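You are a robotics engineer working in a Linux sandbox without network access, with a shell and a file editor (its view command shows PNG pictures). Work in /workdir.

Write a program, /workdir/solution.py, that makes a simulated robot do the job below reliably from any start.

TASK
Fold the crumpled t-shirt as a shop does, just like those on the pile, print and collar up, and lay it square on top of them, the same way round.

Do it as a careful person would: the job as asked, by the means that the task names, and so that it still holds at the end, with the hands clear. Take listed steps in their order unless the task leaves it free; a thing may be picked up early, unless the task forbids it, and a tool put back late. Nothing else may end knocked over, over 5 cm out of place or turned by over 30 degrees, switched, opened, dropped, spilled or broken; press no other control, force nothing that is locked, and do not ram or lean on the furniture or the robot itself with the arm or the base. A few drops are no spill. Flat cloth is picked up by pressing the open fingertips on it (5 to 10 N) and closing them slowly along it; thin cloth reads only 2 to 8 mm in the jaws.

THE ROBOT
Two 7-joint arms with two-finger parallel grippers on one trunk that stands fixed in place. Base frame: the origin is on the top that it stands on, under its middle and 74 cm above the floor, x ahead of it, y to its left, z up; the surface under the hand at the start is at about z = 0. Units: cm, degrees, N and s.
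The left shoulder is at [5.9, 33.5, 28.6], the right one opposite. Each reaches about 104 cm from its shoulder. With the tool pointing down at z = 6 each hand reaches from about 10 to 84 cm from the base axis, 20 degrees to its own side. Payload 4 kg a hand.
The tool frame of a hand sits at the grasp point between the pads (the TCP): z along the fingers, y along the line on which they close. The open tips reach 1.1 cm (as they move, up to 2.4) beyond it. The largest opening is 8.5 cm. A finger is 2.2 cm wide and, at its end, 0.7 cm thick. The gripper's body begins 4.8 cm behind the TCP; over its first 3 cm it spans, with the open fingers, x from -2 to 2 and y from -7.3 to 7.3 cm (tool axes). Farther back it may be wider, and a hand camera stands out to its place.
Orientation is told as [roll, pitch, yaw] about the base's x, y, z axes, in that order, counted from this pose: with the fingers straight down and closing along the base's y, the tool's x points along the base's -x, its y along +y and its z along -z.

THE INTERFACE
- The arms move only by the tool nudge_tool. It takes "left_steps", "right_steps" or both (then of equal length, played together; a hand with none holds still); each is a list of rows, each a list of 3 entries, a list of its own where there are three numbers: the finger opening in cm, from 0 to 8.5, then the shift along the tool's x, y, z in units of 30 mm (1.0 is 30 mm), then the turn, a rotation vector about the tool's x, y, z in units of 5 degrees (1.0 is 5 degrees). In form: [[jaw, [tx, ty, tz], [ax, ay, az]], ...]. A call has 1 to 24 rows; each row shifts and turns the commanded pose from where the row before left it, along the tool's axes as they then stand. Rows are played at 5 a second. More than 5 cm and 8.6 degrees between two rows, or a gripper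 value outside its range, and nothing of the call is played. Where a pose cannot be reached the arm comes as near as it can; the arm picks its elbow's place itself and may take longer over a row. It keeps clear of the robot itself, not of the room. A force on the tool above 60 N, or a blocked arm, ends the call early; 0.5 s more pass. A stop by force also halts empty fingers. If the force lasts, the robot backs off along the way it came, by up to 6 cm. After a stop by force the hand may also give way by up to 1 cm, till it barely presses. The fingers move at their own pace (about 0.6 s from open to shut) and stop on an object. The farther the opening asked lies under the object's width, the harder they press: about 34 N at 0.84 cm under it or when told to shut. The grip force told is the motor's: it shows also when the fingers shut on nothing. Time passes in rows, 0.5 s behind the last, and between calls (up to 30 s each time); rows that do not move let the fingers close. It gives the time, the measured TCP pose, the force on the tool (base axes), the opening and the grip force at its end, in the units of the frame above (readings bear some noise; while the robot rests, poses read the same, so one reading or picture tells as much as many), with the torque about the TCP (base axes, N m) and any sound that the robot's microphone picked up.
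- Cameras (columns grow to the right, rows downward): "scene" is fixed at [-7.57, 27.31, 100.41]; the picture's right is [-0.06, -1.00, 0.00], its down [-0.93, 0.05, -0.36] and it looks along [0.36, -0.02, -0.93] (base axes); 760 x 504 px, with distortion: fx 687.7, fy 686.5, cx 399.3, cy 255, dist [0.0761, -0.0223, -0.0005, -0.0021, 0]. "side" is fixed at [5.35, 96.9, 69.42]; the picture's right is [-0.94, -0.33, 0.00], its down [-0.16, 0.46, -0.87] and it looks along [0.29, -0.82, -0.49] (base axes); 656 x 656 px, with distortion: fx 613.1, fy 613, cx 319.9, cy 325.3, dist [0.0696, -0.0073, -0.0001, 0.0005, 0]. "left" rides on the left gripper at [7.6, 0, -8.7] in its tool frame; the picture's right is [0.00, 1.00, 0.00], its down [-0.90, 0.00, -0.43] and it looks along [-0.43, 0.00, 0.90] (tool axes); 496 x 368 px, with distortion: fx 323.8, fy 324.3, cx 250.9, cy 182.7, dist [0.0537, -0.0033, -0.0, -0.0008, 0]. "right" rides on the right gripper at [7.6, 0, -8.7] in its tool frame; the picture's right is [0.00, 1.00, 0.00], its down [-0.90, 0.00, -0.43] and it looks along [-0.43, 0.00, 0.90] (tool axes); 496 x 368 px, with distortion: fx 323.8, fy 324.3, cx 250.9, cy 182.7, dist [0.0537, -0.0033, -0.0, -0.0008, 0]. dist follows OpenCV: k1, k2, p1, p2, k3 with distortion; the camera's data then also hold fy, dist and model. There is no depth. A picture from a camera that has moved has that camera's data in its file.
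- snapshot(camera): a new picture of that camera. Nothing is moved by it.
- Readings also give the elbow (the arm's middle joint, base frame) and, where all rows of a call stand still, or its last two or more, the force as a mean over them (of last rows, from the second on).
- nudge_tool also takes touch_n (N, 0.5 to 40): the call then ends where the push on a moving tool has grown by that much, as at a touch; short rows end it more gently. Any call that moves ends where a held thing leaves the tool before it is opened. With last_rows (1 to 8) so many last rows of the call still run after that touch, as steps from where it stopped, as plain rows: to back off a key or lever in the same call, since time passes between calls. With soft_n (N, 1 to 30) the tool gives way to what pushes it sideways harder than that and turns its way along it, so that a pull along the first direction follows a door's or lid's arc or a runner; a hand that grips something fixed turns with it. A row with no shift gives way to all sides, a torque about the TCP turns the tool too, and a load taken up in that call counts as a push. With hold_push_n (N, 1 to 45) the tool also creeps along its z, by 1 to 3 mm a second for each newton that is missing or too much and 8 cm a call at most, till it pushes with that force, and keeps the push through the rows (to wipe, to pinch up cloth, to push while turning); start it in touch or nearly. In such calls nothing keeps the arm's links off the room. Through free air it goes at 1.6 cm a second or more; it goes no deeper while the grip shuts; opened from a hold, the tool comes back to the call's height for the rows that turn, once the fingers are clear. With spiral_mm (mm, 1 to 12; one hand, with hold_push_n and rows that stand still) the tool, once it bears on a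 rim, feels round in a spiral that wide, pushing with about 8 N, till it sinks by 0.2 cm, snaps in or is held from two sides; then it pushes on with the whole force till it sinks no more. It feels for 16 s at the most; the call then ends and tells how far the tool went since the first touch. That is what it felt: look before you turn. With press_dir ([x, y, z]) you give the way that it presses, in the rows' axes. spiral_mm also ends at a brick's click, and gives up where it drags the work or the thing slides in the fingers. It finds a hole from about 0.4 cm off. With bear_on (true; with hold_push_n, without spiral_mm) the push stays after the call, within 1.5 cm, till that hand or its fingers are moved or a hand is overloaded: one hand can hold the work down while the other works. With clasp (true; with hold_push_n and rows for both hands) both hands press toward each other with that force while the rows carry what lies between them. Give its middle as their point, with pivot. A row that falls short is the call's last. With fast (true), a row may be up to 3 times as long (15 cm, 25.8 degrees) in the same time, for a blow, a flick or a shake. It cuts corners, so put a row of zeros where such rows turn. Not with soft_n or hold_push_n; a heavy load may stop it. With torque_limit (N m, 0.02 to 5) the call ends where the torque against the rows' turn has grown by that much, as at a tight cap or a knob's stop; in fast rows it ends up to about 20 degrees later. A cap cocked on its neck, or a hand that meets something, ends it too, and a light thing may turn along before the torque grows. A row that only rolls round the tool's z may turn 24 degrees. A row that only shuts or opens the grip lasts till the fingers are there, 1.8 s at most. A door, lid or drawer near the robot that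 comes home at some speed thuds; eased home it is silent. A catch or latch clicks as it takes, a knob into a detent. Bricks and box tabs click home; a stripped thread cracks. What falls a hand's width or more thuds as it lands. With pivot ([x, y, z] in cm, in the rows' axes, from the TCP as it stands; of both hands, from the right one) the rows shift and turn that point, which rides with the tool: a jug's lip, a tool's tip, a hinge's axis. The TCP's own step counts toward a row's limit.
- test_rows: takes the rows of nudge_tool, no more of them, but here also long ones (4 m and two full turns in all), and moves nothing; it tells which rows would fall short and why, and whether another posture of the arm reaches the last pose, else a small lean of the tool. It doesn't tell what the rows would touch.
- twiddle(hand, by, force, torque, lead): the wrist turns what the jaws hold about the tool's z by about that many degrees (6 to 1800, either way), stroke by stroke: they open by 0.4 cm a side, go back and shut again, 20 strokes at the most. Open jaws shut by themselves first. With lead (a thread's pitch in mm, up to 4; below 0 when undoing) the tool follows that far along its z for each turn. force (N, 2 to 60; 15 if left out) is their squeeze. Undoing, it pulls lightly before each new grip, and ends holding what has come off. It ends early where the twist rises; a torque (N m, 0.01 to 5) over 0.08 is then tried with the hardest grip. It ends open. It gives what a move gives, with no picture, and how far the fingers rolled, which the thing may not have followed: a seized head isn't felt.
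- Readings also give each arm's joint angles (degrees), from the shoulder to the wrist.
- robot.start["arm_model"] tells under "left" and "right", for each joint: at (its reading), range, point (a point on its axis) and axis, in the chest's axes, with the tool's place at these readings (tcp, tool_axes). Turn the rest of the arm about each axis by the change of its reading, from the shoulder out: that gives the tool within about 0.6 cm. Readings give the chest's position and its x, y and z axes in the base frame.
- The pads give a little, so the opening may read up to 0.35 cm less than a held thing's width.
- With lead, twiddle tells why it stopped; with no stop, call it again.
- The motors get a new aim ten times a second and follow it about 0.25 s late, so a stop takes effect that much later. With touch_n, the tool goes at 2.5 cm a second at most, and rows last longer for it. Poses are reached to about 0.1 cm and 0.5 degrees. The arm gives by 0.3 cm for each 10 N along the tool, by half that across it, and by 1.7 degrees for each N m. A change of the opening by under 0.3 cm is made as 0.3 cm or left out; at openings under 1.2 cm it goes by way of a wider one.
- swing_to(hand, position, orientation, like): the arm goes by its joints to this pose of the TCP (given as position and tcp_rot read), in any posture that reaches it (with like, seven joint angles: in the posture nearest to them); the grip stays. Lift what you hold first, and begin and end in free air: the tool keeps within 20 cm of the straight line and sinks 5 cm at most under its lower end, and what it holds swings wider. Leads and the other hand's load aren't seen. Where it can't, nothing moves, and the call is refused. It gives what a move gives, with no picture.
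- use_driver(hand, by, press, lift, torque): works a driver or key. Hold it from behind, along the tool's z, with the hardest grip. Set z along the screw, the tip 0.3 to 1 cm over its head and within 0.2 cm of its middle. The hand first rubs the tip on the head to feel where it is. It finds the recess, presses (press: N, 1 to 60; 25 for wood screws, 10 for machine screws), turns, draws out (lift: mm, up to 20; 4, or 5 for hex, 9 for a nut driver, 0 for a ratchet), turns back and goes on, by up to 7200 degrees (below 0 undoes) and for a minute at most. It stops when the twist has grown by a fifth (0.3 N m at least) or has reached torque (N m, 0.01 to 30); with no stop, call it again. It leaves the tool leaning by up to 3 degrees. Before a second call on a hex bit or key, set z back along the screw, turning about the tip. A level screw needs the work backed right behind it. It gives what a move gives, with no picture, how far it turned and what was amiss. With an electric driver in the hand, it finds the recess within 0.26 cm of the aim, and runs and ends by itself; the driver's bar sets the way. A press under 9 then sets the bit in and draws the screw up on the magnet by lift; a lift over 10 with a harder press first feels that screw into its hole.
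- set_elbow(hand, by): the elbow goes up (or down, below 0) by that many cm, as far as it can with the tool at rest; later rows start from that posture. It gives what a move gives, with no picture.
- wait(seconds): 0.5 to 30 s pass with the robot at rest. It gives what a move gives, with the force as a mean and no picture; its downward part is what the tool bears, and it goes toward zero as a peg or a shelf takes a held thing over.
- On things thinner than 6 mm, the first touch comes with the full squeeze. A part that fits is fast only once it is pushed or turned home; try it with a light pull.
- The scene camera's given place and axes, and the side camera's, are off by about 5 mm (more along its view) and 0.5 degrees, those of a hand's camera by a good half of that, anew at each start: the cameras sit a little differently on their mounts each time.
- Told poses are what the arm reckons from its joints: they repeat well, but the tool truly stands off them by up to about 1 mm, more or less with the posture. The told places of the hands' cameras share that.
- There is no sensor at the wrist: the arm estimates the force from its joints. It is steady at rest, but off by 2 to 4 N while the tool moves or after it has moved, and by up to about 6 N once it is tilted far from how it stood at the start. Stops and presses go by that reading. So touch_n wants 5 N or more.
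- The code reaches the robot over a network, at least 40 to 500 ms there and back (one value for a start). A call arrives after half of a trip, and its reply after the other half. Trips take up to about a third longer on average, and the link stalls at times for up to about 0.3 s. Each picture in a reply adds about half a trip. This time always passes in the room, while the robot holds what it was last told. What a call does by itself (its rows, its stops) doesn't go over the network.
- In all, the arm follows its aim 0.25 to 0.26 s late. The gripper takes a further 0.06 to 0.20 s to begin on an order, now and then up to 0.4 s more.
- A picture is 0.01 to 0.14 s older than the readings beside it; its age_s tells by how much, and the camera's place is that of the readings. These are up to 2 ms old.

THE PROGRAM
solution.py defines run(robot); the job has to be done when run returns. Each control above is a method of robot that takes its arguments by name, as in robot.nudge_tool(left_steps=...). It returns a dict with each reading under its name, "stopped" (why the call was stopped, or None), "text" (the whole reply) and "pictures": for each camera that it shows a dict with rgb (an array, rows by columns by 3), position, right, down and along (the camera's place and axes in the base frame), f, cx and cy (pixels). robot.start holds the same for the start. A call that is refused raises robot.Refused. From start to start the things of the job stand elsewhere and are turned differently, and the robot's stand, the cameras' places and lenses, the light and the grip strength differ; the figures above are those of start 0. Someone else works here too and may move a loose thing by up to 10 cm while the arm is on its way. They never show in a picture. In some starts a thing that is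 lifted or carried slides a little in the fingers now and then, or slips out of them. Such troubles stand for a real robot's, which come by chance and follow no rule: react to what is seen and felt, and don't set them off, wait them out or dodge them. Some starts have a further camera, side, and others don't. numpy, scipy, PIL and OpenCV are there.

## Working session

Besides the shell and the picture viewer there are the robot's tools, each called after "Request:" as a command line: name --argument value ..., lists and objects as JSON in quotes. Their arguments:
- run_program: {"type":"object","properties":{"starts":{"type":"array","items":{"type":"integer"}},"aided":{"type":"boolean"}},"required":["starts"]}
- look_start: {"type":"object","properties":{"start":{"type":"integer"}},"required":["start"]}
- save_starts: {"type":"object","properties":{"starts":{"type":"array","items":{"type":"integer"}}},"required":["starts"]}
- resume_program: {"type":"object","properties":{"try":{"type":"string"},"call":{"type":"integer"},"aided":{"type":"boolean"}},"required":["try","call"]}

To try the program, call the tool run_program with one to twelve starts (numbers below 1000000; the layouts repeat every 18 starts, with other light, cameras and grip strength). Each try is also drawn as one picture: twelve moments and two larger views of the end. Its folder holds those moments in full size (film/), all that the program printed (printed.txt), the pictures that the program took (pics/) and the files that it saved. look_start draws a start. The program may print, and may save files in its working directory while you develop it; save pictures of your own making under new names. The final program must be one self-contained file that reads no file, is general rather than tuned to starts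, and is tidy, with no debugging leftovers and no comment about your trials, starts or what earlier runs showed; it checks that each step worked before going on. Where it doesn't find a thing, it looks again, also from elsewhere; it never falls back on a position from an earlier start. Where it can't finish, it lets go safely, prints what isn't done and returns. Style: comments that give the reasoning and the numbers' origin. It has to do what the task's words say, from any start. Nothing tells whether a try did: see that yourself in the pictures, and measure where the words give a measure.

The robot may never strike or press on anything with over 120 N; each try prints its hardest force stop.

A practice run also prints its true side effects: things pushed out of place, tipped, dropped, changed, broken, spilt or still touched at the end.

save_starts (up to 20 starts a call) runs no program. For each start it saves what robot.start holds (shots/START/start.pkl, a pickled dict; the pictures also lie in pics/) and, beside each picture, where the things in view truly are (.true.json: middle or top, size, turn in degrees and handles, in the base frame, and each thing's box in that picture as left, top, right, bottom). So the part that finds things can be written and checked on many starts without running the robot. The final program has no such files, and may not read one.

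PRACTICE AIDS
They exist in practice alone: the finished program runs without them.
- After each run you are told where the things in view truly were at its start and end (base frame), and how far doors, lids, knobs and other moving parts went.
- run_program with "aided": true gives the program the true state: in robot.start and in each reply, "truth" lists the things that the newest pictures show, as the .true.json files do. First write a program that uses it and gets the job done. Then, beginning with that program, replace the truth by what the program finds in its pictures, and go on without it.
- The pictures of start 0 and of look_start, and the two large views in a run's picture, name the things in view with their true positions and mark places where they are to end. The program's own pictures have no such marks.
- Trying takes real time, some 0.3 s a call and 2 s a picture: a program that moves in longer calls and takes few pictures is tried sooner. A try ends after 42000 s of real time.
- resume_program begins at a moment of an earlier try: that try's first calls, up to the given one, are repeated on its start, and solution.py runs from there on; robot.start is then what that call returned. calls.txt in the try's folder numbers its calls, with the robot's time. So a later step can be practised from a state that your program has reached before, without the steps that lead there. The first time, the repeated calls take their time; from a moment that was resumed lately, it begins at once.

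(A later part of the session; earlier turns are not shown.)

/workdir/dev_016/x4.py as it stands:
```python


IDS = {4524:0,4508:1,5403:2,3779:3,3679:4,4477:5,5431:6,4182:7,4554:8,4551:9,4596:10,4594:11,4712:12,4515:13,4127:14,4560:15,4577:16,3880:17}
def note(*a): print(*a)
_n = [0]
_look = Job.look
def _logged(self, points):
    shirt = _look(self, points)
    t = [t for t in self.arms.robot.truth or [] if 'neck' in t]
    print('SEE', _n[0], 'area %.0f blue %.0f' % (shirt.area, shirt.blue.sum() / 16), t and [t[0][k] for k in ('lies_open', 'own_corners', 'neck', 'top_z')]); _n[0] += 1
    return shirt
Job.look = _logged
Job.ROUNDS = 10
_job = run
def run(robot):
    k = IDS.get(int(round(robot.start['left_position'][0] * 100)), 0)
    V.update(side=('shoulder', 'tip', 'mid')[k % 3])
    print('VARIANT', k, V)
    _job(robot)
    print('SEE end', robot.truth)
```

```bash
cd /workdir && cat dev/h_job.py dev/harness.py dev/x4.py
```

```text
# ---------------------------------------------------------------- choosing the next step

# How far out the side folds are pinched. They bulge to the pile's half width of 9.45 cm at the shoulders, where the
# folded sleeves push, and to a little less at the hem, which so stays hidden under the upper half.
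FOLD_AT = 7.8
HALF_AT = -23.2  # where the cross fold is pinched: the pile's length below the collar, and the fold's own bend
SHOULDER_Y, HEM_Y = -3.4, -38.4


def note(*what):  #DBG
    pass  #DBG


def tip_lay(shirt, place):
    """By the one tip near this place; whatever then trails is a corner of the shirt."""
    tip, into = shirt.tip_near(place)
    return Lay([tip + 2.8 * into], [bearing(into)], bearing(-into), 0,
               np.array([(-3, 2), (3, 2), (11, -22), (9, -43), (-9, -43), (-11, -22)]), flips=(False,), play=45, spare=6)


def corner_lay(shirt, places, span, depth):
    """By the two tips near these places, whichever corners they are."""
    tips, intos = zip(*(shirt.tip_near(p) for p in places))
    points = [tip + 2.8 * into for tip, into in zip(tips, intos)]
    shape = np.array([(-span / 2, 1), (span / 2, 1), (17, -8), (15, -depth), (-15, -depth), (-17, -8)])
    return Lay(points, [bearing(into) for into in intos], facing(points, shirt.centre), span, shape,
               splay=60, spare=max(depth - 34, 4))


class EdgeLay(Lay):
    """A lay by two points along one edge. `holds` tell for each where it is on the pattern, so that it is known
    how the shirt will lie, where it is on the table, and the bearing along which to close (None: across the edge)."""

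    def __init__(self, fit, holds, span, flip=False, outline=PATTERN, **options):
        grips, points, closings = zip(*holds)
        out, self.grips = facing(points, fit.world(MIDDLE)), np.multiply(grips, (-1 if flip else 1, 1))
        self.middle, self.normal = self.grips.mean(0), facing(self.grips, MIDDLE)
        super().__init__(points, [out if c is None else c for c in closings], out, span,
                         (outline - self.middle) @ turn2(self.normal - 90), flips=(flip,), spare=8,
                         lean=0 if flip else 22, **options)

    def frame(self, end, toward):
        collar = toward + 90 - self.normal
        return Frame(end - turn2(collar - 90) @ self.middle, collar)


def flat_hold(fit, x, y):
    return (x, y), fit.world((x, y)), None


def corner_hold(fit, corner, grip):
    tip, into = fit.shirt.tip_near(fit.world(corner), 5.5)
    return grip, tip + 2.8 * into, bearing(into)


def hem_hold(fit, side):
    return corner_hold(fit, (side * HALF_WIDTH, -LENGTH), (side * 14, -39))


def side_lay(fit, side, flip):
    """By the hem's corner and the sleeve on one side. A flip folds the held edge over, which does least harm here."""
    if fit.shown((side * 8, -0.3), (side * 13.5, -2.8), (side * 18, -5.8)) > 0.8:
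        upper = flat_hold(fit, side * 17, -7.5)
    else:
        upper = corner_hold(fit, (side * 24, -10), (side * 21.5, -11))
    return EdgeLay(fit, [upper, hem_hold(fit, side)], 38, flip)


ARMS_DOWN = np.clip(PATTERN, (-20, -99), (20, 99))  # the sleeves droop when the shirt hangs by an end


def hem_lay(fit, flip):
    """By both corners of the hem, which lets the neck fall open."""
    return EdgeLay(fit, [hem_hold(fit, s) for s in SIDES], 32, flip, ARMS_DOWN)


def shoulder_lay(fit):
    """By both shoulders, which lets the hem fall open."""
    xs = [s * np.clip(fit.side_at(s, -6) - 2.5, 6.5, 12) for s in SIDES]
    holds = [flat_hold(fit, x, fit.end_at(1, x) - 2.6) for x in xs]
    return EdgeLay(fit, holds, xs[1] - xs[0] + 0.4, outline=ARMS_DOWN, known=True, play=15)


def fold_line(fit, xs):
    """Where a side fold is pinched: just inside the shoulder seam and the hem."""
    return np.array([(xs[0], fit.end_at(1, xs[0]) - 2.8), (xs[1], fit.end_at(-1, xs[1]) + 2.8)])


def usual_fold_line(side):
    return np.array([(side * FOLD_AT, SHOULDER_Y), (side * FOLD_AT, HEM_Y)])


def folding_lay(fit, xs):
    """By a fold line: its flap hangs behind the body and ends up under it, and the other side falls open."""
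    grips = fold_line(fit, xs)
    return EdgeLay(fit, [flat_hold(fit, *g) for g in grips], np.linalg.norm(grips[0] - grips[1]) + 0.4, known=True, play=15)


def cross_line(middle=0.):
    return np.array([(middle + s * 6.4, HALF_AT) for s in SIDES])


def plan_opening(arms, lay):
    """Placed so that the first fold is in reach."""
    def merit(ends, toward):
        frame = lay.frame(ends, toward)
        return sum(0.5 * arms.room.ease.pair(*map(frame.world, usual_fold_line(s))) for s in SIDES)

    return lay.plan(arms, merit)


def plan_folding(arms, lay):
    """Placed so that the other two folds are possible."""
    room = arms.room
    later = [(usual_fold_line(-np.sign(lay.middle[0])), SIDE_TUCK), (cross_line(), HEM_TUCK)]

    def merit(ends, toward):
        return sum(room.ease.pair(*map(lay.frame(ends, toward).world, grips)) for grips, _ in later)

    def check(end, toward):
        tucks = [Tuck(lay.frame(end, toward), *fold) for fold in later]
        if not all(tuck.plan(room) for tuck in tucks):
            return np.inf
        return sum(tuck.carry.strain / 3 + 2 * max(0.8 - tuck.carry.slack, 0) for tuck in tucks)

    return lay.plan(arms, merit, check)


def plan_bunch(arms, lay):
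    """Placed so that two hands can reach both ends of what trails."""
    return lay.plan(arms, lambda ends, toward: 2 * arms.room.ease.pair(ends, ends - 38 * heading(toward)))


class Job:
    """Looks at the shirt, takes the step that its state calls for, and looks again.
    Each step returns the points at which the shirt is to be looked for next."""
    ROUNDS = 45  # a run without mishap takes about 10
    MISHAPS = 8
    ATTEMPTS = 3  # at laying it on the pile
    CLIMBS = (Climb, OneHandClimb)
    LAY_WORTH = 8  # how much awkwardness of a plan weighs as much as one more lay

    def __init__(self, arms):
        self.arms, self.room = arms, arms.room
        self.last, self.used = (None, None), collections.Counter()
        self.refolds, self.attempts, self.at_pile = 0, 0, False
        self.undone = 'the shirt is not yet spread out, folded or on the pile'

    def look(self, points):
        arms = self.arms
        try:
            return see_shirt(arms, points)
        except Trouble:
            return see_shirt(arms, take_off(arms) if self.at_pile else
                             patch(survey(arms, [arms.picture('scene')], self.room.pile), 24))

    def run(self):
        arms, room, pictures, mishaps = self.arms, self.room, self.arms.robot.start['pictures'], 0
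        cams = [arms.mark(name, pictures[name]) for name in ('scene', 'side', 'left', 'right') if name in pictures]
        expected = patch(survey(arms, cams), 20)
        room.waiting = {h: drawn_in(room, h, arms.joints(h)) for h in HANDS}
        room.ease = Ease(room)
        for _ in range(self.ROUNDS):
            try:
                expected = self.step(self.look(expected))
            except Trouble as trouble:
                note('TROUBLE', trouble)  #DBG
                mishaps, self.last = mishaps + 1, (None, None)
                if mishaps > self.MISHAPS:
                    raise
                put_down = free_hands(arms)
                expected = expected if put_down is None else put_down
            if expected is None:
                return
        raise Trouble('it would not lie well enough')

    def step(self, shirt):
        fit, self.at_pile = Fit(shirt), False
        if shirt.print and shirt.area < 620 and fit.end_at(-1, 0) > -29:
            packet = Packet(shirt)
            note('PACKET', packet.size.round(1), 'jut %.1f fill %.2f' % (packet.jutting, packet.filled), packet.disc.round(1), packet.fault(), [round(packet.side_at(1, y) + packet.side_at(-1, y), 1) for y in range(8, -10, -4)], self.room.pile.local(packet.origin).round(1), round(wrap(packet.collar - self.room.pile.collar)))  #DBG
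            self.used.clear()
            if not packet.fault() or self.refolds >= self.ATTEMPTS:
                return self.deliver(packet)
            self.refolds += 1
        elif shirt.print:
            expected = self.fold(fit)
            if expected is not None:
                return expected
        self.undone = 'the shirt is not yet spread out, folded or on the pile'
        return self.spread(Fit(shirt) if shirt.print else fit)

    def best_of(self, options):
        """Performs the best of the lays (further lays that it leaves to do, kind, lay, planner), if any can be
        planned. A kind that was used lately without getting on counts for less."""
        best = None
        for to_go, kind, lay, planner in sorted(options, key=lambda o: o[0] + self.used[o[1]]):
            handicap = self.LAY_WORTH * (to_go + self.used[kind])
            if handicap + 2 > (best[0] if best else 4.5 * self.LAY_WORTH):
                break
            if planner(self.arms, lay) and (best is None or handicap + lay.cost < best[0]):
                best = handicap + lay.cost, kind, lay
            note('  option', kind, to_go, getattr(lay, 'cost', None))  #DBG
        if best is None:
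            return None
        _, kind, lay = best
        note('LAY', kind, 'cost %.1f' % lay.cost, lay.end, round(lay.toward), 'flip', lay.flip, lay.carry.hands, 'strain %.1f slack %.1f' % (lay.carry.strain, lay.carry.slack))  #DBG
        self.used[kind] += 1
        held = lay.perform(self.arms)
        note('held', held)  #DBG
        self.last = (kind, [t.tips[-1, :2] for t in lay.carry.tracks]) if held else (None, None)
        return lay.expected

    def spread(self, fit):
        """One step toward a shirt that lies open and face up."""
        shirt, (kind, ends) = fit.shirt, self.last
        hull = cv2.convexHull(shirt.outline.astype(np.float32))[:, 0]
        options = self.edge_lays(fit) if shirt.print or (shirt.area > 700 and fit.agreement > 0.3) else []
        if kind == 'tip':
            far = hull[np.linalg.norm(hull - ends[0], axis=1).argmax()]
            options.append((2, 'pair', corner_lay(shirt, [ends[0], far], 42, 31), lambda arms, lay: lay.plan(arms)))
        elif kind in ('pair', 'apex'):
            # What hung lowest between two corners is a third one.
            apex = hull[abs((hull - ends[0]) @ turn2(90) @ unit(ends[1] - ends[0])).argmax()]
            options += [(3, 'apex', corner_lay(shirt, [apex, end], 36, 43), lambda arms, lay: lay.plan(arms)) for end in ends]
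        if shirt.area > 700:
            apart = np.linalg.norm(hull[:, None] - hull, axis=-1)
            widest = hull[list(np.unravel_index(apart.argmax(), apart.shape))]
            options.append((3.2, 'pair', corner_lay(shirt, widest, 42, 31), lambda arms, lay: lay.plan(arms)))
        expected = self.best_of(options)
        for place in sorted(hull, key=lambda p: -np.linalg.norm(p - shirt.centre))[::3]:
            if expected is None:
                self.used.clear()
                expected = self.best_of([(0, 'tip', tip_lay(shirt, place), plan_bunch)])
        if expected is None:
            raise Trouble('no corner of the shirt is within reach')
        return expected

    def edge_lays(self, fit):
        """Hanging pulls out the folds that run along the held edge, so it is best held opposite to them."""
        up = fit.face_up()
        sides = [s for s in SIDES if fit.shown((s * HALF_WIDTH, -20), (s * HALF_WIDTH, 3 - LENGTH), within=1.8) > 0.7]
        neck = fit.shown((-9, -0.7), (-5.2, 1), (0, 0), (5.2, 1), (9, -0.7), within=1.8) > 0.85
        hem = fit.shown((-11, -LENGTH), (11, -LENGTH), within=2.2) > 0.8
        note('OPEN agreement %.2f' % fit.agreement, 'up', up, 'sides', sides, 'neck', neck, 'hem', hem)  #DBG
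        options = [((0.5 if neck and hem else 1) + 0.3 * (not up), 'side', side_lay(fit, s, not up)) for s in sides]
        if hem:
            options.append((2 if not up else 0.8 if neck else 0.2, 'hem', hem_lay(fit, not up)))
        if neck and up:
            options.append((1.2 if hem else 0.8, 'shoulders', shoulder_lay(fit)))
        return [option + (plan_opening,) for option in options]

    def fold(self, fit):
        """One folding step for a shirt whose print shows; None if it does not lie well enough for any."""
        narrow = [s for s in SIDES if all(4 < fit.side_at(s, y) < 12 for y in range(-6, -37, -3))]
        folds = fit.square_up(narrow) if narrow else {}
        skew = abs(wrap(fit.collar - fit.shirt.print[1]))

        def whole(side):
            return (-2.8 < fit.end_at(1, 0) < 2.5 and -1.6 < fit.end_at(1, 6 * side) < 2.5
                    and all(abs(fit.end_at(-1, x) + LENGTH) < 3.5 for x in (0, 6 * side)))

        folded = [s for s in narrow if skew < 8 and 6 < folds[s].min() and folds[s].max() < 10.6 and whole(s)]
        flat = [s for s in SIDES if min(fit.side_at(s, y) for y in range(-5, -37, -3)) > 12.5 and whole(s)]
        note('FOLD?', 'folded', folded, 'flat', flat, 'skew %.1f' % skew, [np.round([fit.side_at(s, y) for y in range(-5, -39, -3)], 1).tolist() for s in SIDES], np.round([[fit.end_at(e, x) for x in (-8.5, -6, 0, 6, 8.5)] for e in (1, -1)], 1).tolist())  #DBG
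        if len(folded) == 2:
            grips = cross_line((folds[1][5:7] - folds[-1][5:7]).mean() / 2)
            self.undone = 'the shirt is folded lengthwise only, and not on the pile'
            if self.tuck(Tuck(fit, grips, HEM_TUCK), 4):
                return patch(fit.world((0, -14)), 16, 2)
        elif folded and flat:
            # The second fold makes up half of what the first is off.
            off = np.array([folds[folded[0]][:3].mean(), folds[folded[0]][-3:].mean()]) - FOLD_AT
            grips = fold_line(fit, flat[0] * (FOLD_AT - np.clip(off / 2, -0.6, 0.6)))
            if self.tuck(Tuck(fit, grips, SIDE_TUCK), 3.5):
                return patch(fit.world(MIDDLE), 24)
        lines = [(s * FOLD_AT, s * FOLD_AT) for s in flat] or [s * (folds[s][[0, -1]] - 2) for s in folded]
        return self.best_of([(0, 'fold', folding_lay(fit, xs), plan_folding) for xs in lines])

    def tuck(self, tuck, opening):
        if not (tuck.plan(self.room, tries=6) and self.arms.find_ways(tuck.carry.approach) is not None):
            return False
        note('TUCK', tuck.carry.hands, 'strain %.1f slack %.1f' % (tuck.carry.strain, tuck.carry.slack))  #DBG
        self.last = (None, None)
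        carry_out(self.arms, tuck.carry, tuck.out, opening)
        return True

    def deliver(self, packet):
        """One step toward the top of the pile; None when the shirt lies there as it should."""
        arms, room, length = self.arms, self.room, packet.size[1]
        self.undone = 'the shirt is folded, but not on the pile'
        if in_berth(room.pile, packet):
            note_pile(room, self.pile_picture(0))
        for kind in self.CLIMBS:
            climb = kind(packet, length)
            if in_berth(room.pile, packet) and climb.plan(room, tries=8) and arms.find_ways(climb.carry.approach) is not None:
                note('CLIMB', climb.carry.hands, 'strain %.1f slack %.1f' % (climb.carry.strain, climb.carry.slack), [t.leans[[0, -1]].round().tolist() for t in climb.carry.tracks])  #DBG
                return self.stack(climb, packet)
            for berth in berths(room, length)[:14]:
                if kind(berth, length).plan(room):
                    return patch(slide(arms, sliding_course(room, packet, berth)), 16, 2)
        raise Trouble('no hand can reach over the pile')

    def pile_picture(self, above):
        pile = self.room.pile
        return look_at(self.arms, patch(pile.centre, 16, pile.top + above), heights=(38, 44))

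    def stack(self, climb, packet):
        arms, carry, pile = self.arms, climb.carry, self.room.pile
        if not pinch(arms, carry, climb.opening):
            let_go(arms, carry.hands)
            return patch(packet.origin, 16, 2)
        self.at_pile = True
        arms.must_play(carry.paths(1), stride=3)
        if holding(arms, carry.hands) != carry.hands:
            return free_hands(arms)
        climb.release(arms)
        self.attempts += 1
        fault = fault_on_pile(pile, self.pile_picture(2))
        note('FAULT', fault)  #DBG
        if fault and self.attempts >= self.ATTEMPTS:
            print('Not done: the shirt is on the pile, but %s.' % fault)
        elif fault:
            return take_off(arms)
        return None


def run(robot):
    job = Job(Arms(robot, Room()))
    try:
        job.run()
    except (Trouble, robot.Refused) as trouble:
        print('Not done: %s (%s).' % (job.undone, trouble))
        free_hands(job.arms)


# ======== development harness (not part of the final program)
import time as _time, pickle as _pickle, traceback as _tb, sys as _sys, builtins as _bi
_log = open('log.txt', 'w'); _t0 = _time.time(); _count = [0]
def print(*a):
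    _log.write(' '.join(map(str, a)) + '\n'); _log.flush()
class _Spy:
    def __init__(s, r): s._r = r; s.start = r.start; s.Refused = r.Refused; s.truth = r.start.get('truth')
    def __getattr__(s, name):
        def call(**kw):
            _count[0] += 1
            try: l = getattr(s._r, name)(**kw)
            except s.Refused as e:
                _count[0] -= 1; print('   REFUSED', name, str(e)[:300]); raise
            if l.get('truth'): s.truth = l['truth']
            opts = {k: (len(v) if k.endswith('steps') else np.round(v).tolist() if k == 'like' else v) for k, v in kw.items() if k not in ('position', 'orientation')}
            print(f"   #{_count[0]} {name} {opts} t={l.get('t')} real={_time.time()-_t0:.0f} {l.get('stopped') or ''}")
            if 't' in l:
                for x in l['text'].splitlines():
                    if not x.startswith(('t:', 'left_', 'right_', 'chest')) and 'allow a turn' not in x: print('      !!', x)
                for h in HANDS:
                    if h + '_steps' in kw or kw.get('hand') == h:
                        print('       ', h, l[h + '_position'], l[h + '_tcp_rot'], 'F', l[h + '_force'], 'gap', l[h + '_finger_gap'], l[h + '_finger_force'], 'q', np.round(l[h + '_joint angles']).astype(int).tolist())
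                for t in l.get('truth') or []:
                    if 'neck' in t and name == 'nudge_tool': print('        truth', t['own_corners'], t['neck'], t['lies_open'], t['top_z'])
            return l
        return call
_picture = Arms.picture
def _saving_picture(self, name):
    cam = _picture(self, name)
    _pickle.dump(dict(cam, rgb=cam['rgb'].clip(0, 255).astype(np.uint8), hidden=np.packbits(cam['hidden']), truth=self.robot.truth, name=name), open('cam%03d.pkl' % _count[0], 'wb'))
    return cam
Arms.picture = _saving_picture
_run = run
def run(robot):
    try: _run(_Spy(robot))
    except Exception:
        print(_tb.format_exc()); _bi.print(_tb.format_exc()[-400:])


def note(*a): print(*a)
_n = [0]
_look = Job.look
_PILES = {0: (20, -14), 1: (36, -45), 2: (16, -53), 3: (29, -36), 4: (18, -52), 5: (28, -26), 6: (28, -33), 7: (28, -14), 8: (41, -28), 9: (27, -42), 10: (36, -43), 11: (52, -43), 12: (26, -39), 13: (38, -44), 14: (1, 52), 15: (16, -60), 16: (38, -35), 17: (26, -15)}
_COLLARS = {}
def _once(owner, name, value):
    old = getattr(owner, name) if owner else globals()[name]
    def put(f): setattr(owner, name, f) if owner else globals().__setitem__(name, f)
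    def forced(*a):
        real = old(*a); _once.calls += 1
        if _once.calls >= (2 if owner else 1): put(old)
        print('FORCED instead of', real); return value
    _once.calls = 0; put(forced)
def _logged(self, points):
    shirt = _look(self, points)
    if _n[0] == 0:
        layout = min(_PILES, key=lambda k: np.linalg.norm(self.room.pile.centre - _PILES[k])); print('LAYOUT', layout)
        flag = FLAGS.get(layout)
        if flag == 'one': Job.CLIMBS = (OneHandClimb,)
        if flag == 'refold': _once(Packet, 'fault', 'forced')
        if flag == 'redo': _once(None, 'fault_on_pile', 'forced')
    t = [t for t in self.arms.robot.truth or [] if 'neck' in t]
    print('SEE', _n[0], 'area %.0f blue %.0f' % (shirt.area, shirt.blue.sum() / 16), t and [t[0][k] for k in ('lies_open', 'own_corners', 'neck', 'top_z')]); _n[0] += 1
    return shirt
Job.look = _logged
Job.ROUNDS = 19
FLAGS = {17: 'one', 12: 'refold', 5: 'redo'}
_job = run
def run(robot):
    _job(robot)
    print('SEE end', robot.truth)
```

```bash
cd /workdir && cat dev/g_cloth.py
```

```text
# ---------------------------------------------------------------- handling cloth

CLOSE_ROWS = [1, 1, 1, .75, .5, .25, 0]  # three rows for the press to build up, then the slow closing


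def pinch(arms, carry, opening):
    """Brings the hands to the start of their tracks and pinches the cloth there; True if all hold some."""
    arms.travel(carry.approach)
    arms.jaw.update({h: opening for h in carry.hands})
    # Aimed just over the cloth; the press itself finds it.
    arms.must_play({h: [(p + 3 * UP, R), (p, R)] for h, [(p, R)] in carry.paths(0, 1).items()})
    arms.work_jaws({h: [opening * part for part in CLOSE_ROWS] for h in carry.hands}, hold_push_n=7)
    weak = [h for h in holding(arms, carry.hands) if arms.state[h + '_finger_force'] < 12]
    if weak:
        arms.work_jaws({h: [0.35, 0] for h in weak})
    return holding(arms, carry.hands) == carry.hands


def holding(arms, hands):
    """Empty jaws read 0; the thinnest pinch of this cloth reads 1.5 mm."""
    return [h for h in hands if arms.gap(h) > 0.09]


def let_go(arms, hands, away=(0, 0), opening=2.4):
    """Opens a little, so that the fingers do not shove the cloth, and draws them up and away."""
    arms.work_jaws({h: [opening] for h in hands})
    paths = {}
    for h in hands:
        p, R = arms.pose(h)
        back = -2 * R[:, 2] + at(away, 0)
        paths[h] = [(p + back, R), (p + back + max(4, APPROACH + TIP - 2 - p[2]) * UP, R)]
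    arms.play(paths)


def carry_out(arms, carry, toward, opening):
    """Pinches, follows the tracks and lets go; True if the cloth was held all the way."""
    held = pinch(arms, carry, opening)
    if held:
        arms.must_play(carry.paths(1), stride=3)
        held = holding(arms, carry.hands) == carry.hands
    let_go(arms, carry.hands, held * heading(toward))
    return held


def set_down(arms, hand):
    """After a slip: the hand that still holds the shirt lowers it alone, well inside the table."""
    room, (p, R), tip = arms.room, arms.pose(hand), arms.tip(hand)
    lean = unit(-R[:2, 2]) * np.degrees(np.arccos(min(1, -R[2, 2])))
    yaw = told_angles((leaned(0, lean) @ TOOL_DOWN).T @ R)[2]
    places = Chart(tip[:2], 40, 0.25).cells().reshape(-1, 2)
    cost = np.maximum(16 - np.min(room.elbow_room(places), 0), 0) + np.linalg.norm(places - tip[:2], axis=1) / 12
    for place in places[np.argsort(cost + room.ease.low(hand, places))[:40:4]]:
        over = at(place, max(tip[2], 20))
        tips = np.vstack([np.linspace(tip, over, 4), np.linspace(over, at(place, 5), 5)[1:]])
        carry = Carry(room, [Track(hand, Way(tips, 0, 0), np.full(len(tips), yaw), lean)])
        if carry.slack > 0 and arms.find_ways(carry.rest, making_way=False) is not None:
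            arms.travel(carry.rest)
            arms.play(carry.paths(1))
            break
    let_go(arms, [hand])


def free_hands(arms):
    """After a mishap: puts down what is held and lifts the hands off the table.
    Returns the points where to look for the shirt, if a hand had shut on it."""
    shut = [h for h in HANDS if arms.jaw[h] == 0]
    aloft = [h for h in holding(arms, shut) if arms.tip(h)[2] > 7][:1]
    others = [h for h in HANDS if h not in aloft and (h in shut or arms.tip(h)[2] < APPROACH - 2)]
    if others:
        let_go(arms, others)
    for hand in aloft:
        set_down(arms, hand)
    return patch(np.mean([arms.tip(h)[:2] for h in aloft or shut], 0), 24) if shut else None


class Ease:
    """Maps of how far a hand must lean to work at a place: on the table, and at the height of a hanging shirt."""

    def __init__(self, room):
        self.chart, self.maps = Chart((10, 0), 96, 0.25), {}
        cells = self.chart.cells()
        near = room.elbow_room(cells)[1] > -16
        for hand, z in itertools.product(HANDS, (1, 42)):
            xy = cells[near]
            out, cost = unit(xy - SHOULDER[hand][:2]), np.full(len(xy), 20.)
            for lean, side in itertools.product((0, -15, 15, -30, 30, -45, 45), (60, 180, 300)):
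                R = leaned(bearing(out.T) + side, out * lean)
                room_left = slack(room, hand, joints_for(hand, np.c_[xy, np.full(len(xy), z)], R))
                cost = np.minimum(cost, (lean / (25 if z < 9 else 45)) ** 2 + np.maximum(2 - room_left, 0) ** 2)
            self.maps[hand, z] = np.full(near.shape, 20.)
            self.maps[hand, z][near] = cost

    def low(self, hand, xy):
        return self.chart.read(self.maps[hand, 1], np.atleast_2d(xy))

    def high(self, hand, xy):
        return self.chart.read(self.maps[hand, 42], np.atleast_2d(xy))

    def both(self, left, right):
        """For the two hands at once; the left had better be on the left."""
        crossed = abs(wrap(bearing(np.atleast_2d(right - left).T) + 90))
        return self.low('left', left) + self.low('right', right) + (np.maximum(crossed - 70, 0) / 40) ** 2

    def pair(self, first, second):
        return np.minimum(self.both(first, second), self.both(second, first))


class Lay:
    """Lifting the shirt by one or two points till it hangs, and laying it out by drawing it over the table.
    The lay's own frame has its origin where the hands end, and y toward where they go.

    points, closings: where the jaws pinch, and along which bearings they close.
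    out: the bearing from the cloth to the held edge. Drawn that way, the shirt keeps its face up.
    span: the hands' distance with the edge taut; felt by force unless `known`.
    shape: the outline, in the lay's frame, that the cloth will have; its last `spare` cm need no room.
    lean: how far the hands had best lean ahead at the end, to let the pinched pleat lie down."""
    TOP = 8  # index of the point at which the shirt hangs and is stretched
    DRAG = 5  # how far the far end is drawn over the table, which pulls out its folds

    def __init__(self, points, closings, out, span, shape, flips=(False, True), known=False, splay=None,
                 lean=0, play=30, spare=0):
        self.points, self.closings, self.out, self.span = np.array(points), closings, out, span
        self.flips, self.known, self.splay, self.lean, self.play = flips, known, splay, lean, play
        self.shape = np.minimum(shape, (99, 2))
        self.depth, self.two = -self.shape[:, 1].min(), len(points) == 2
        needed, chart = np.maximum(self.shape, (-99, spare - self.depth)), Chart(self.shape.mean(0), 40, 0.2)
        self.cover = np.vstack([chart.cells()[chart.fill(needed)], needed])
        self.run = self.depth + self.DRAG - spare / 2

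    def ways(self, end, toward, flip):
        n, turn = heading(toward), wrap(toward - self.out - 180 * flip)
        middle, edge = self.points.mean(0), self.points[-1] - self.points[0]
        apart = np.linalg.norm(edge)
        height, top = self.depth + 3, end - n * self.run
        over = middle - heading(self.out) * self.depth / 3 + 0.15 * (top - middle)
        loose = (min(apart, self.span) - 1 if self.known else np.clip(apart, 20, 0.75 * self.span)) if self.two else 0
        # Columns: the middle of the held edge, its height, the hands' distance, the part of the turn made.
        keys = np.array([[*middle, 0.5, apart, 0], [*(0.85 * middle + 0.15 * over), 7, 0.7 * apart + 0.3 * loose, 0],
                         [*over, 0.85 * height, loose, 0.15], [*top, height, loose, 1], [*top, height, self.span, 1],
                         [*end, 1.5, self.span, 1]])
        steps = np.array([0, 1, 4, 7, self.TOP, 14])
        index = np.arange(steps[-1] + 1)
        rows = np.array([np.interp(index, steps, column) for column in keys.T]).T
        along = heading(bearing(edge) + turn * rows[:, 4]).T * rows[:, 3:4] / 2
        wish = np.interp(index, (self.TOP + 1, 13), (0, self.lean))[:, None] * n
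        ways = []
        for sign, closing in zip((-1, 1), self.closings):
            turns = turn * rows[:, 4]
            if self.splay:  # a crumpled corner is untwisted till it points out of the cloth
                into = bearing(-n * heading(self.splay)[0] - sign * unit(along[-1]) * heading(self.splay)[1])
                turns = turns + wrap(into - closing - turn) * np.minimum(index / 5, 1)
            ways.append(Way(np.c_[rows[:, :2] + sign * along, rows[:, 2]], turns, closing, self.play, wish))
        return ways

    def placements(self, room, merit):
        """(cost, end, toward, flip, hands), those with the most room and the least turning first."""
        ends = np.array([(x, y) for x in range(-60, 91, 3) for y in range(-90, 91, 3)], float)
        ends = ends[np.min(room.elbow_room(ends), 0) > 1]
        ease, options, line = room.ease, [], bearing(self.points[-1] - self.points[0])
        far = self.cover[:, 1].min()
        landing = self.cover[self.cover[:, 1] < far + 8] - (0, self.DRAG)
        for toward in room.angle + np.arange(0, 360, 15):
            n, axes = heading(toward), turn2(toward - 90)
            blocked, edge = room.elbow_room(ends[:, None] + self.cover @ axes.T)
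            start = room.elbow_room(ends[:, None] + landing @ axes.T)[0]
            cost = 7 * (np.maximum(3 - blocked, 0) ** 2).mean(1) + 2 * (np.maximum(6 - edge, 0) ** 2).mean(1) ** 0.8 \
                + 0.2 * (np.maximum(1 - start, 0) ** 2).mean(1) + (merit(ends, toward) if merit else 0)
            # None of the robot's feet may stand where the held edge sweeps.
            outside = abs((FEET[:, :2] - (ends - n * self.run / 2)[:, None]) @ axes) - (self.span / 2, self.run / 2)
            cost[(np.linalg.norm(np.maximum(outside, 0), axis=-1) < FEET[:, 2]).any(1)] = np.inf
            for flip, hands in itertools.product(self.flips, itertools.permutations(HANDS, len(self.points))):
                turn = wrap(toward - self.out - 180 * flip)
                total, half = cost + (turn / 150) ** 2, heading(line + turn) * self.span / 2
                for hand, sign, point in zip(hands, (-1, 1), self.points):
                    total = total + ease.low(hand, ends + sign * half) + ease.low(hand, point) \
                        + ease.high(hand, ends + sign * half - n * self.run)
                if self.two:  # the left hand had better stay on the left all through the turn
                    crossed = abs(wrap(line + np.linspace(0, turn, 5) + (90 if hands[0] == 'left' else -90)))
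                    total = total + ((np.maximum(crossed - 70, 0) / 40) ** 2)[[0, -1]].sum() + 20 * (crossed.max() > 150)
                options += [(total[i], ends[i], toward, flip, hands) for i in np.argsort(total)[:40] if total[i] < 99]
        return sorted(options, key=lambda o: o[0])

    def plan(self, arms, merit=None, check=None):
        """`merit` adds what comes next to the cost of the placements; `check` does so thoroughly for the few
        that are tried. True if one was found."""
        room, best, tried, checked = arms.room, None, [], 0
        for cost, end, toward, flip, hands in self.placements(room, merit):
            if any((flip, hands) == o[2:] and np.linalg.norm(end - o[0]) + abs(wrap(toward - o[1])) / 3 < 8 for o in tried):
                continue
            if len(tried) >= 60 or checked >= 10 or (best and (cost + 2 > best[0] or checked >= 6)):
                break
            ways = self.ways(end, toward, flip)
            curtain = np.linspace(ways[0].tips, ways[-1].tips, 9)[:, 3:, :2].reshape(-1, 1, 2)
            if (np.linalg.norm(curtain - FEET[:, :2], axis=-1) < FEET[:, 2]).any():
                continue
            tried.append((end, toward, flip, hands))
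            carry = plan_carry(room, ways, [hands], tries=2)
            if carry and arms.find_ways(carry.approach) is not None:
                cost += carry.strain / 3 + (check(end, toward) if check else 0)
                checked += 1
                if cost < (best[0] if best else np.inf):
                    best = cost, carry, end, toward, flip
        if best:
            self.cost, self.carry, self.end, self.toward, self.flip = best
        return best is not None

    def perform(self, arms):
        """True if the shirt was held all the way. Leaves in `expected` the points where to look for it."""
        carry, hands = self.carry, self.carry.hands
        self.expected = self.covered(self.points.mean(0), self.out)
        if not pinch(arms, carry, 3.5):
            let_go(arms, hands)
            return False
        for first, end in ((1, self.TOP), (self.TOP, self.TOP + 1), (self.TOP + 1, None)):
            if first == self.TOP and self.two and not self.known:
                self.stretch(arms)
            else:
                arms.must_play(carry.paths(first, end), stride=3.2 if self.known and not end else 4.4)
            if holding(arms, hands) != hands:
                self.expected = free_hands(arms)
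                return False
        let_go(arms, hands, heading(self.toward))
        self.expected = self.covered(self.end, self.toward)
        return True

    def covered(self, end, toward):
        middle = self.cover.mean(0)
        xy = end + (middle + 1.12 * (np.vstack([self.cover, self.shape]) - middle)) @ turn2(toward - 90).T
        return np.c_[xy, np.zeros(len(xy))]

    def stretch(self, arms):
        """Apart till the edge is taut; the stop comes 0.25 s late, and that much is given back."""
        carry = self.carry
        arms.play(carry.paths(self.TOP, self.TOP + 1), stride=1.5, touch_n=5)
        apart = arms.tip(carry.hands[1]) - arms.tip(carry.hands[0])
        held = np.linalg.norm(apart) - (2 if arms.state['stopped'] else 0)
        note('span %.1f' % held)  #DBG
        for t, sign in zip(carry.tracks, (1, -1)):
            t.tips[self.TOP:] += sign * unit(apart) * (self.span - held) / 2


def edge_ways(points, out, rows, play=0):
    """Ways for two points of a taut edge. The rows tell x, y and z of its middle and the bearing that it faces;
    the hands lean ahead by 22 degrees at the end, to let the pinched pleat lie down."""
    rows, half = np.array(rows), (points[1] - points[0]) / 2
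    index, turns = np.arange(len(rows)), rows[:, 3] - out
    halves = np.array([turn2(t) @ (half + 0.2 * unit(half) * (i > 0)) for i, t in enumerate(turns)])
    wish = np.interp(index, index[[-5, -2]], (0, 22))[:, None] * heading(rows[:, 3]).T
    return [Way(np.c_[rows[:, :2] + sign * halves, rows[:, 2]], turns, out, play, wish) for sign in SIDES]


def straight(start, out, profile):
    return [[*(start + ahead * heading(out)), z, out] for ahead, z in profile]


# Folding a flap under, as (outward, up) from the fold line. Lifted inward, the flap is drawn in; brought down
# outward, the body rolls over it. The cloth takes no crease, so earlier folds spring open wherever they hang free:
# the hands go only so high that the far part of the shirt still rests on the table.
SIDE_TUCK = [(0, .5), (-1.5, 3), (-5, 7), (-8.5, 11), (-12, 15), (-9, 12), (-6.3, 9.2), (-3, 6), (-.3, 3.5), (.7, 2), (.7, 1.2)]
HEM_TUCK = [(0, .7), (-1.5, 3.5), (-6, 9), (-11, 14.5), (-5, 14.5), (0, 10), (3, 5), (4.5, 2.5), (4.5, 1.8)]


class Tuck:
    """Folding under what lies beyond two points of the shirt."""

    def __init__(self, frame, grips, profile):
        self.points, self.profile = frame.world(grips), profile
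        self.out = facing(self.points, frame.world(DISC))

    def plan(self, room, tries=3):
        rows = straight(self.points.mean(0), self.out, self.profile)
        self.carry = plan_carry(room, edge_ways(self.points, self.out, rows, play=15), tries=tries)
        return self.carry is not None
```

```bash
cd /workdir && cat dev/g_packet.py
```

```text
# ---------------------------------------------------------------- the folded shirt

class Packet(Frame):
    """The folded shirt, from its middle. Its direction is the mean of what its print, its sides and its fold tell."""
    DISC_AT = -1.0  # where its print lies along its length

    def __init__(self, shirt):
        disc_middle, collar, _ = shirt.print
        for _ in range(3):
            super().__init__(disc_middle, collar)
            self.outline = self.local(shirt.outline)
            ys, xs = np.arange(-6, 10, 1.5), np.arange(-6, 6.1, 1.5)
            left, right = (np.array([self.side_at(s, y) for y in ys]) for s in SIDES)
            fold = np.array([self.end_at(-1, x) for x in xs])
            slants = -np.polyfit(ys, (right - left) / 2, 1)[0], np.polyfit(xs, fold, 1)[0]
            collar += (2 * np.degrees(slants[0]) + np.degrees(slants[1]) + wrap(shirt.print[1] - collar)) / 4
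        top = np.percentile(self.outline[:, 1], 99)
        self.size = np.array([(left + right).mean(), top - fold.mean()])
        super().__init__(self.world(((right - left).mean() / 2, (top + fold.mean()) / 2)), self.collar)
        self.outline, self.disc = self.local(shirt.outline), self.local(disc_middle)
        self.jutting = (abs(self.outline) - self.size / 2).max()
        self.filled = shirt.area / self.size.prod()

    def fault(self):
        """What keeps it from being like the pile's shirts, if anything. The task allows 2.5 cm in size and 1.5 cm
        sticking out; it spreads by about 1 cm more on its way up."""
        if (abs(self.size + (0.5, 0) - Pile.size) > 1.9).any():
            return 'it measures %.1f by %.1f cm' % tuple(self.size)
        if self.jutting > 1.5 or self.filled < 0.88:
            return 'it is not square'
        if abs(self.disc[0]) > 1.5 or not 11 < self.size[1] / 2 - self.disc[1] < 14.5:
            return 'its collar is not in the middle of its edge'
        return None


FOOTPRINT = np.array([(x, y) for x in (-9.5, -5, 0, 5, 9.5) for y in (-11, -5, 0, 5, 10.5)])


def sliding_course(room, start, goal):
    """Poses (x, y, collar) that lead the folded shirt from one frame to another, round the robot's feet and the
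    pile: the cheapest way through a lattice of poses 3 cm and 12 degrees apart, smoothed."""
    cells = Chart(goal.world((1.5, 1.5)), 135, 1 / 3, goal.collar - 90).cells().reshape(-1, 2)
    cells, turn = cells[room.elbow_room(cells)[1] > 2], wrap(goal.collar - start.collar)
    poses = np.array([(*xy, collar) for collar in goal.collar - 12 * np.arange(round(turn / 12) * (turn < 0) - 5,
                                                                               round(turn / 12) * (turn > 0) + 6) for xy in cells])
    blocked, edge = room.elbow_room(poses[:, None, :2] + FOOTPRINT @ np.swapaxes(about(2, poses[:, 2] - 90)[:, :2, :2], 1, 2))
    awkward = np.minimum(*(room.ease.low(h, poses[:, :2]) for h in HANDS))
    toll = 1 + (np.maximum(2.5 - blocked, 0) ** 2).sum(1) + 0.3 * (np.maximum(1 - edge, 0) ** 2).sum(1) + awkward / 3
    scale = (1, 1, 0.25)  # a turn by 4 degrees moves the corners by 1 cm
    tree, ends = cKDTree(poses * scale), np.array([[*start.origin, goal.collar - turn], [*goal.origin, goal.collar]])
    graph = tree.sparse_distance_matrix(tree, 5.3, output_type='coo_matrix')
    graph.data *= toll[graph.row] + toll[graph.col]
    first, last = tree.query(ends * scale)[1]
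    way, before = [first], dijkstra(graph.tocsr(), indices=last, return_predecessors=True)[1]
    while before[way[-1]] >= 0:
        way.append(before[way[-1]])
    course = np.vstack([ends[0], poses[way[1:-1]], ends[1]])
    course[1:-1] = (course[:-2] + course[1:-1] + course[2:]) / 3
    return course


def slide(arms, poses):
    """Presses two open fingertips on the middle of the folded shirt and takes it along these poses, as far as
    one hand can go. Cloth clings to cloth and to the pads better than to the table, so it moves as one piece.
    Returns where it is then."""
    room, options = arms.room, []
    offset, pitch = np.array(list(itertools.product(range(0, 360, 15), range(-40, 41, 10)))).T
    yaws = poses[:, 2] + offset[:, None]
    R = leaned(yaws, np.moveaxis(heading(yaws), 0, -1) * pitch[:, None, None])
    tips = np.c_[poses[:, :2], np.zeros(len(poses))]
    for hand in HANDS:
        q, above = (joints_for(hand, tips + z * UP, R) for z in (0.5, APPROACH))
        room_left = np.minimum(slack(room, hand, q), slack(room, hand, above))
        room_left[:, 1:][abs(np.diff(q, axis=1)).max(-1) > 60] = -1
        count = np.cumprod(room_left > 0.4, axis=1).sum(1)
        for i in np.flatnonzero(count >= min(len(poses), 3)):
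            cost = len(poses) - count[i] + (pitch[i] / 25) ** 2 + max(2 - room_left[i, :count[i]].min(), 0) ** 2
            options.append((cost, hand, R[i, :count[i]], q[i, :count[i]], above[i, 0]))
    for _, hand, R, q, first in sorted(options, key=lambda o: o[0])[:40]:
        rest = parking(room, OTHER[hand], arm_balls(hand, q[::2])[:, 5::2].reshape(-1, 4))
        goals = {hand: first, OTHER[hand]: rest}
        if real_slack(room, {hand: np.vstack([first, q]), OTHER[hand]: rest[None]}) > 0 and arms.find_ways(goals) is not None:
            break
    else:
        raise Trouble('no hand can slide the folded shirt')
    note('SLIDE', hand, len(R), told_angles(R[0]).round(), len(poses), poses[::4].round().tolist())  #DBG
    arms.travel(goals)
    arms.jaw[hand] = 8.5
    path = [(tip + 0.5 * UP - TIP * axes[:, 2], axes) for tip, axes in zip(tips, R)]
    arms.must_play({hand: [(path[0][0] + 3 * UP, R[0]), path[0]]})
    arms.work_jaws({hand: [8.5] * 5}, hold_push_n=6)
    pressed = arms.pose(hand)[0] - path[0][0]
    arms.play({hand: [(p + pressed, axes) for p, axes in path[1:]]}, stride=2.5, hold_push_n=6)
    p, axes = arms.pose(hand)
    arms.play({hand: [(p + 3 * UP, axes), (p + (APPROACH + 1) * UP, axes)]})
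    return (p + TIP * axes[:, 2])[:2]


class Climb:
    """Drawing the folded shirt on to the pile from the pile's collar side, by both ends of its fold. The loose
    end stays pressed on the table or the pile all the way, and the pile's edge combs the lower half straight.
    The hands go high over that edge: a flatter pull would drag the pile's top shirt along."""
    INSET = 1.6  # with the jaws 4 cm open, one fingertip lands just beyond the fold, so no ridge is left behind it
    LIFT = [(0, .8), (-.5, 4), (-.5, 8), (1, 12)]  # ahead and up
    OVER = [(10, 9), (4, 11), (-2, 12.5), (-5.5, 9.5)]  # along the pile and above it
    DOWN = [(3.2, 5), (2.5, 2.8), (2.5, 2)]  # short of where the fold is to lie, and above the pile

    opening = 4

    def __init__(self, frame, length):
        self.frame, self.length = frame, length

    def rows(self, pile, x):
        """The way of the fold's point at this x, as edge_ways takes it."""
        frame, out = self.frame, self.frame.collar + 180
        above = [[*pile.world((x, y)), pile.top + z, out + wrap(pile.collar - frame.collar)]
                 for y, z in self.OVER + [(y - self.length / 2, z) for y, z in self.DOWN]]
        rows = np.array(straight(frame.world((x, self.INSET - self.length / 2)), out, self.LIFT) + above)
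        rows[3] += (rows[4] - rows[3]) * (0.3, 0.3, 0, 0.3)
        return rows

    def choices(self, pile):
        # Where a hand cannot reach the far end of the fold, it takes hold nearer to the middle.
        for xs in ((-6.6, 6.6), (-4.5, 7), (-7, 4.5)):
            points = self.frame.world([(x, self.INSET - self.length / 2) for x in xs])
            yield edge_ways(points, self.frame.collar + 180, self.rows(pile, np.mean(xs)), play=15)

    def plan(self, room, tries=4):
        self.carry = next(filter(None, (plan_carry(room, ways, tries=tries) for ways in self.choices(room.pile))), None)
        return self.carry is not None

    def release(self, arms):
        let_go(arms, self.carry.hands, heading(arms.room.pile.collar + 180))


class OneHandClimb(Climb):
    """For a pile that only one hand can reach. The jaws gather the middle of the fold into a pleat, so that little
    is left to droop at either side, and spread it again by opening while they press on the pile."""
    INSET, DOWN, opening = 2.2, [(3, 5), (2.4, 2.8), (2.4, 1.4)], 8

    def choices(self, pile):
        rows = self.rows(pile, 0)
        yield [Way(rows[:, :3], rows[:, 3] - rows[0, 3], self.frame.collar + 90, play=0, give=0, ends_level=True)]

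    def release(self, arms):
        arms.work_jaws({self.carry.hands[0]: [0, 0, 0, 1.5, 3, 4.5, 6, 7.5, 8.5]}, hold_push_n=5)
        let_go(arms, self.carry.hands, opening=8.5)


def in_berth(pile, frame):
    x, y = pile.local(frame.origin)
    return abs(x) < 11 and 23 < y < 31 and abs(wrap(frame.collar - pile.collar)) < 22


def berths(room, length):
    """Frames at the pile's collar side from which to climb, the straightest and roomiest first.
    The jaws need 5.6 cm between their middle and the pile."""
    pile, found = room.pile, []
    for x, turn in itertools.product(range(-9, 10, 3), range(-16, 17, 8)):
        cos, sin = heading(abs(turn))
        frame = Frame(pile.world((x, pile.size[1] / 2 + 5.6 + 6.6 * sin + (length / 2 - Climb.INSET) * cos)), pile.collar + turn)
        blocked, edge = room.elbow_room(frame.world(FOOTPRINT))
        crowded = (np.maximum(0.5 - blocked, 0) ** 2).sum() / 5 + (np.maximum(-edge, 0) ** 2).sum() / 10
        found.append((crowded + (x / 5) ** 2 + (turn / 10) ** 2, frame))
    return [frame for _, frame in sorted(found, key=lambda f: f[0])]


def fault_on_pile(pile, cam):
    """What is amiss with the shirt that was laid on the pile, as told by its print and by the outline of all
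    the cloth there; None if nothing is."""
    prints = read_prints(cam, pile.centre, 20, pile.top + 2)
    if not prints:
        return 'its print does not show'
    middle, collar, _ = prints[0]
    chart = Chart(pile.centre, 22, 4, pile.collar - 90)
    parts = ndimage.label(shrink(chart.warp(cam, pile.top + 1, cloth_pixels(cam['rgb']))[0] > 0.5, 1))[0]
    cloth = grow(parts == 1 + np.bincount(parts.ravel())[1:].argmax(), 1)
    xy = pile.local(chart.cells()[cloth])
    over, off, turn = abs(xy) - pile.size / 2, pile.local(middle) - (0, Packet.DISC_AT), wrap(collar - pile.collar)
    note('ON PILE', off.round(1), 'turn %.1f' % turn, 'over', (-xy.min(0) - pile.size / 2).round(1), (xy.max(0) - pile.size / 2).round(1))  #DBG
    if over.max() > 2.4 or abs(off).max() > 2 or abs(turn) > 8:
        return 'it lies %.1f cm off, %.0f degrees askew and %.1f cm over the edge' % (abs(off).max(), abs(turn), over.max())
    # What shows beyond the pile's own shirts, which stand out by up to 1 cm, must be near the print's side too.
    if (abs(xy[over[:, 0] > 1.3, 0] - off[0]) > pile.size[0] / 2 + 2).any():
        return 'its lower half sticks out'
    return None


def take_off(arms):
    """Takes a shirt that lies badly off the pile, and puts it on the table."""
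    room, pile = arms.room, arms.room.pile
    for xy in ((0, -8), (0, 0), (0, 7), (6, 0), (-6, 0)):
        tips = [at(pile.world(xy), pile.top + z) for z in (0.8, 5, 14, 24, 32)]
        carry = plan_carry(room, [Way(tips, 0, pile.collar, play=90)])
        if carry and arms.find_ways(carry.approach) is not None:
            if pinch(arms, carry, 5):
                arms.must_play(carry.paths(1))
                return free_hands(arms)
            let_go(arms, carry.hands)
    return patch(pile.centre, 26)
```

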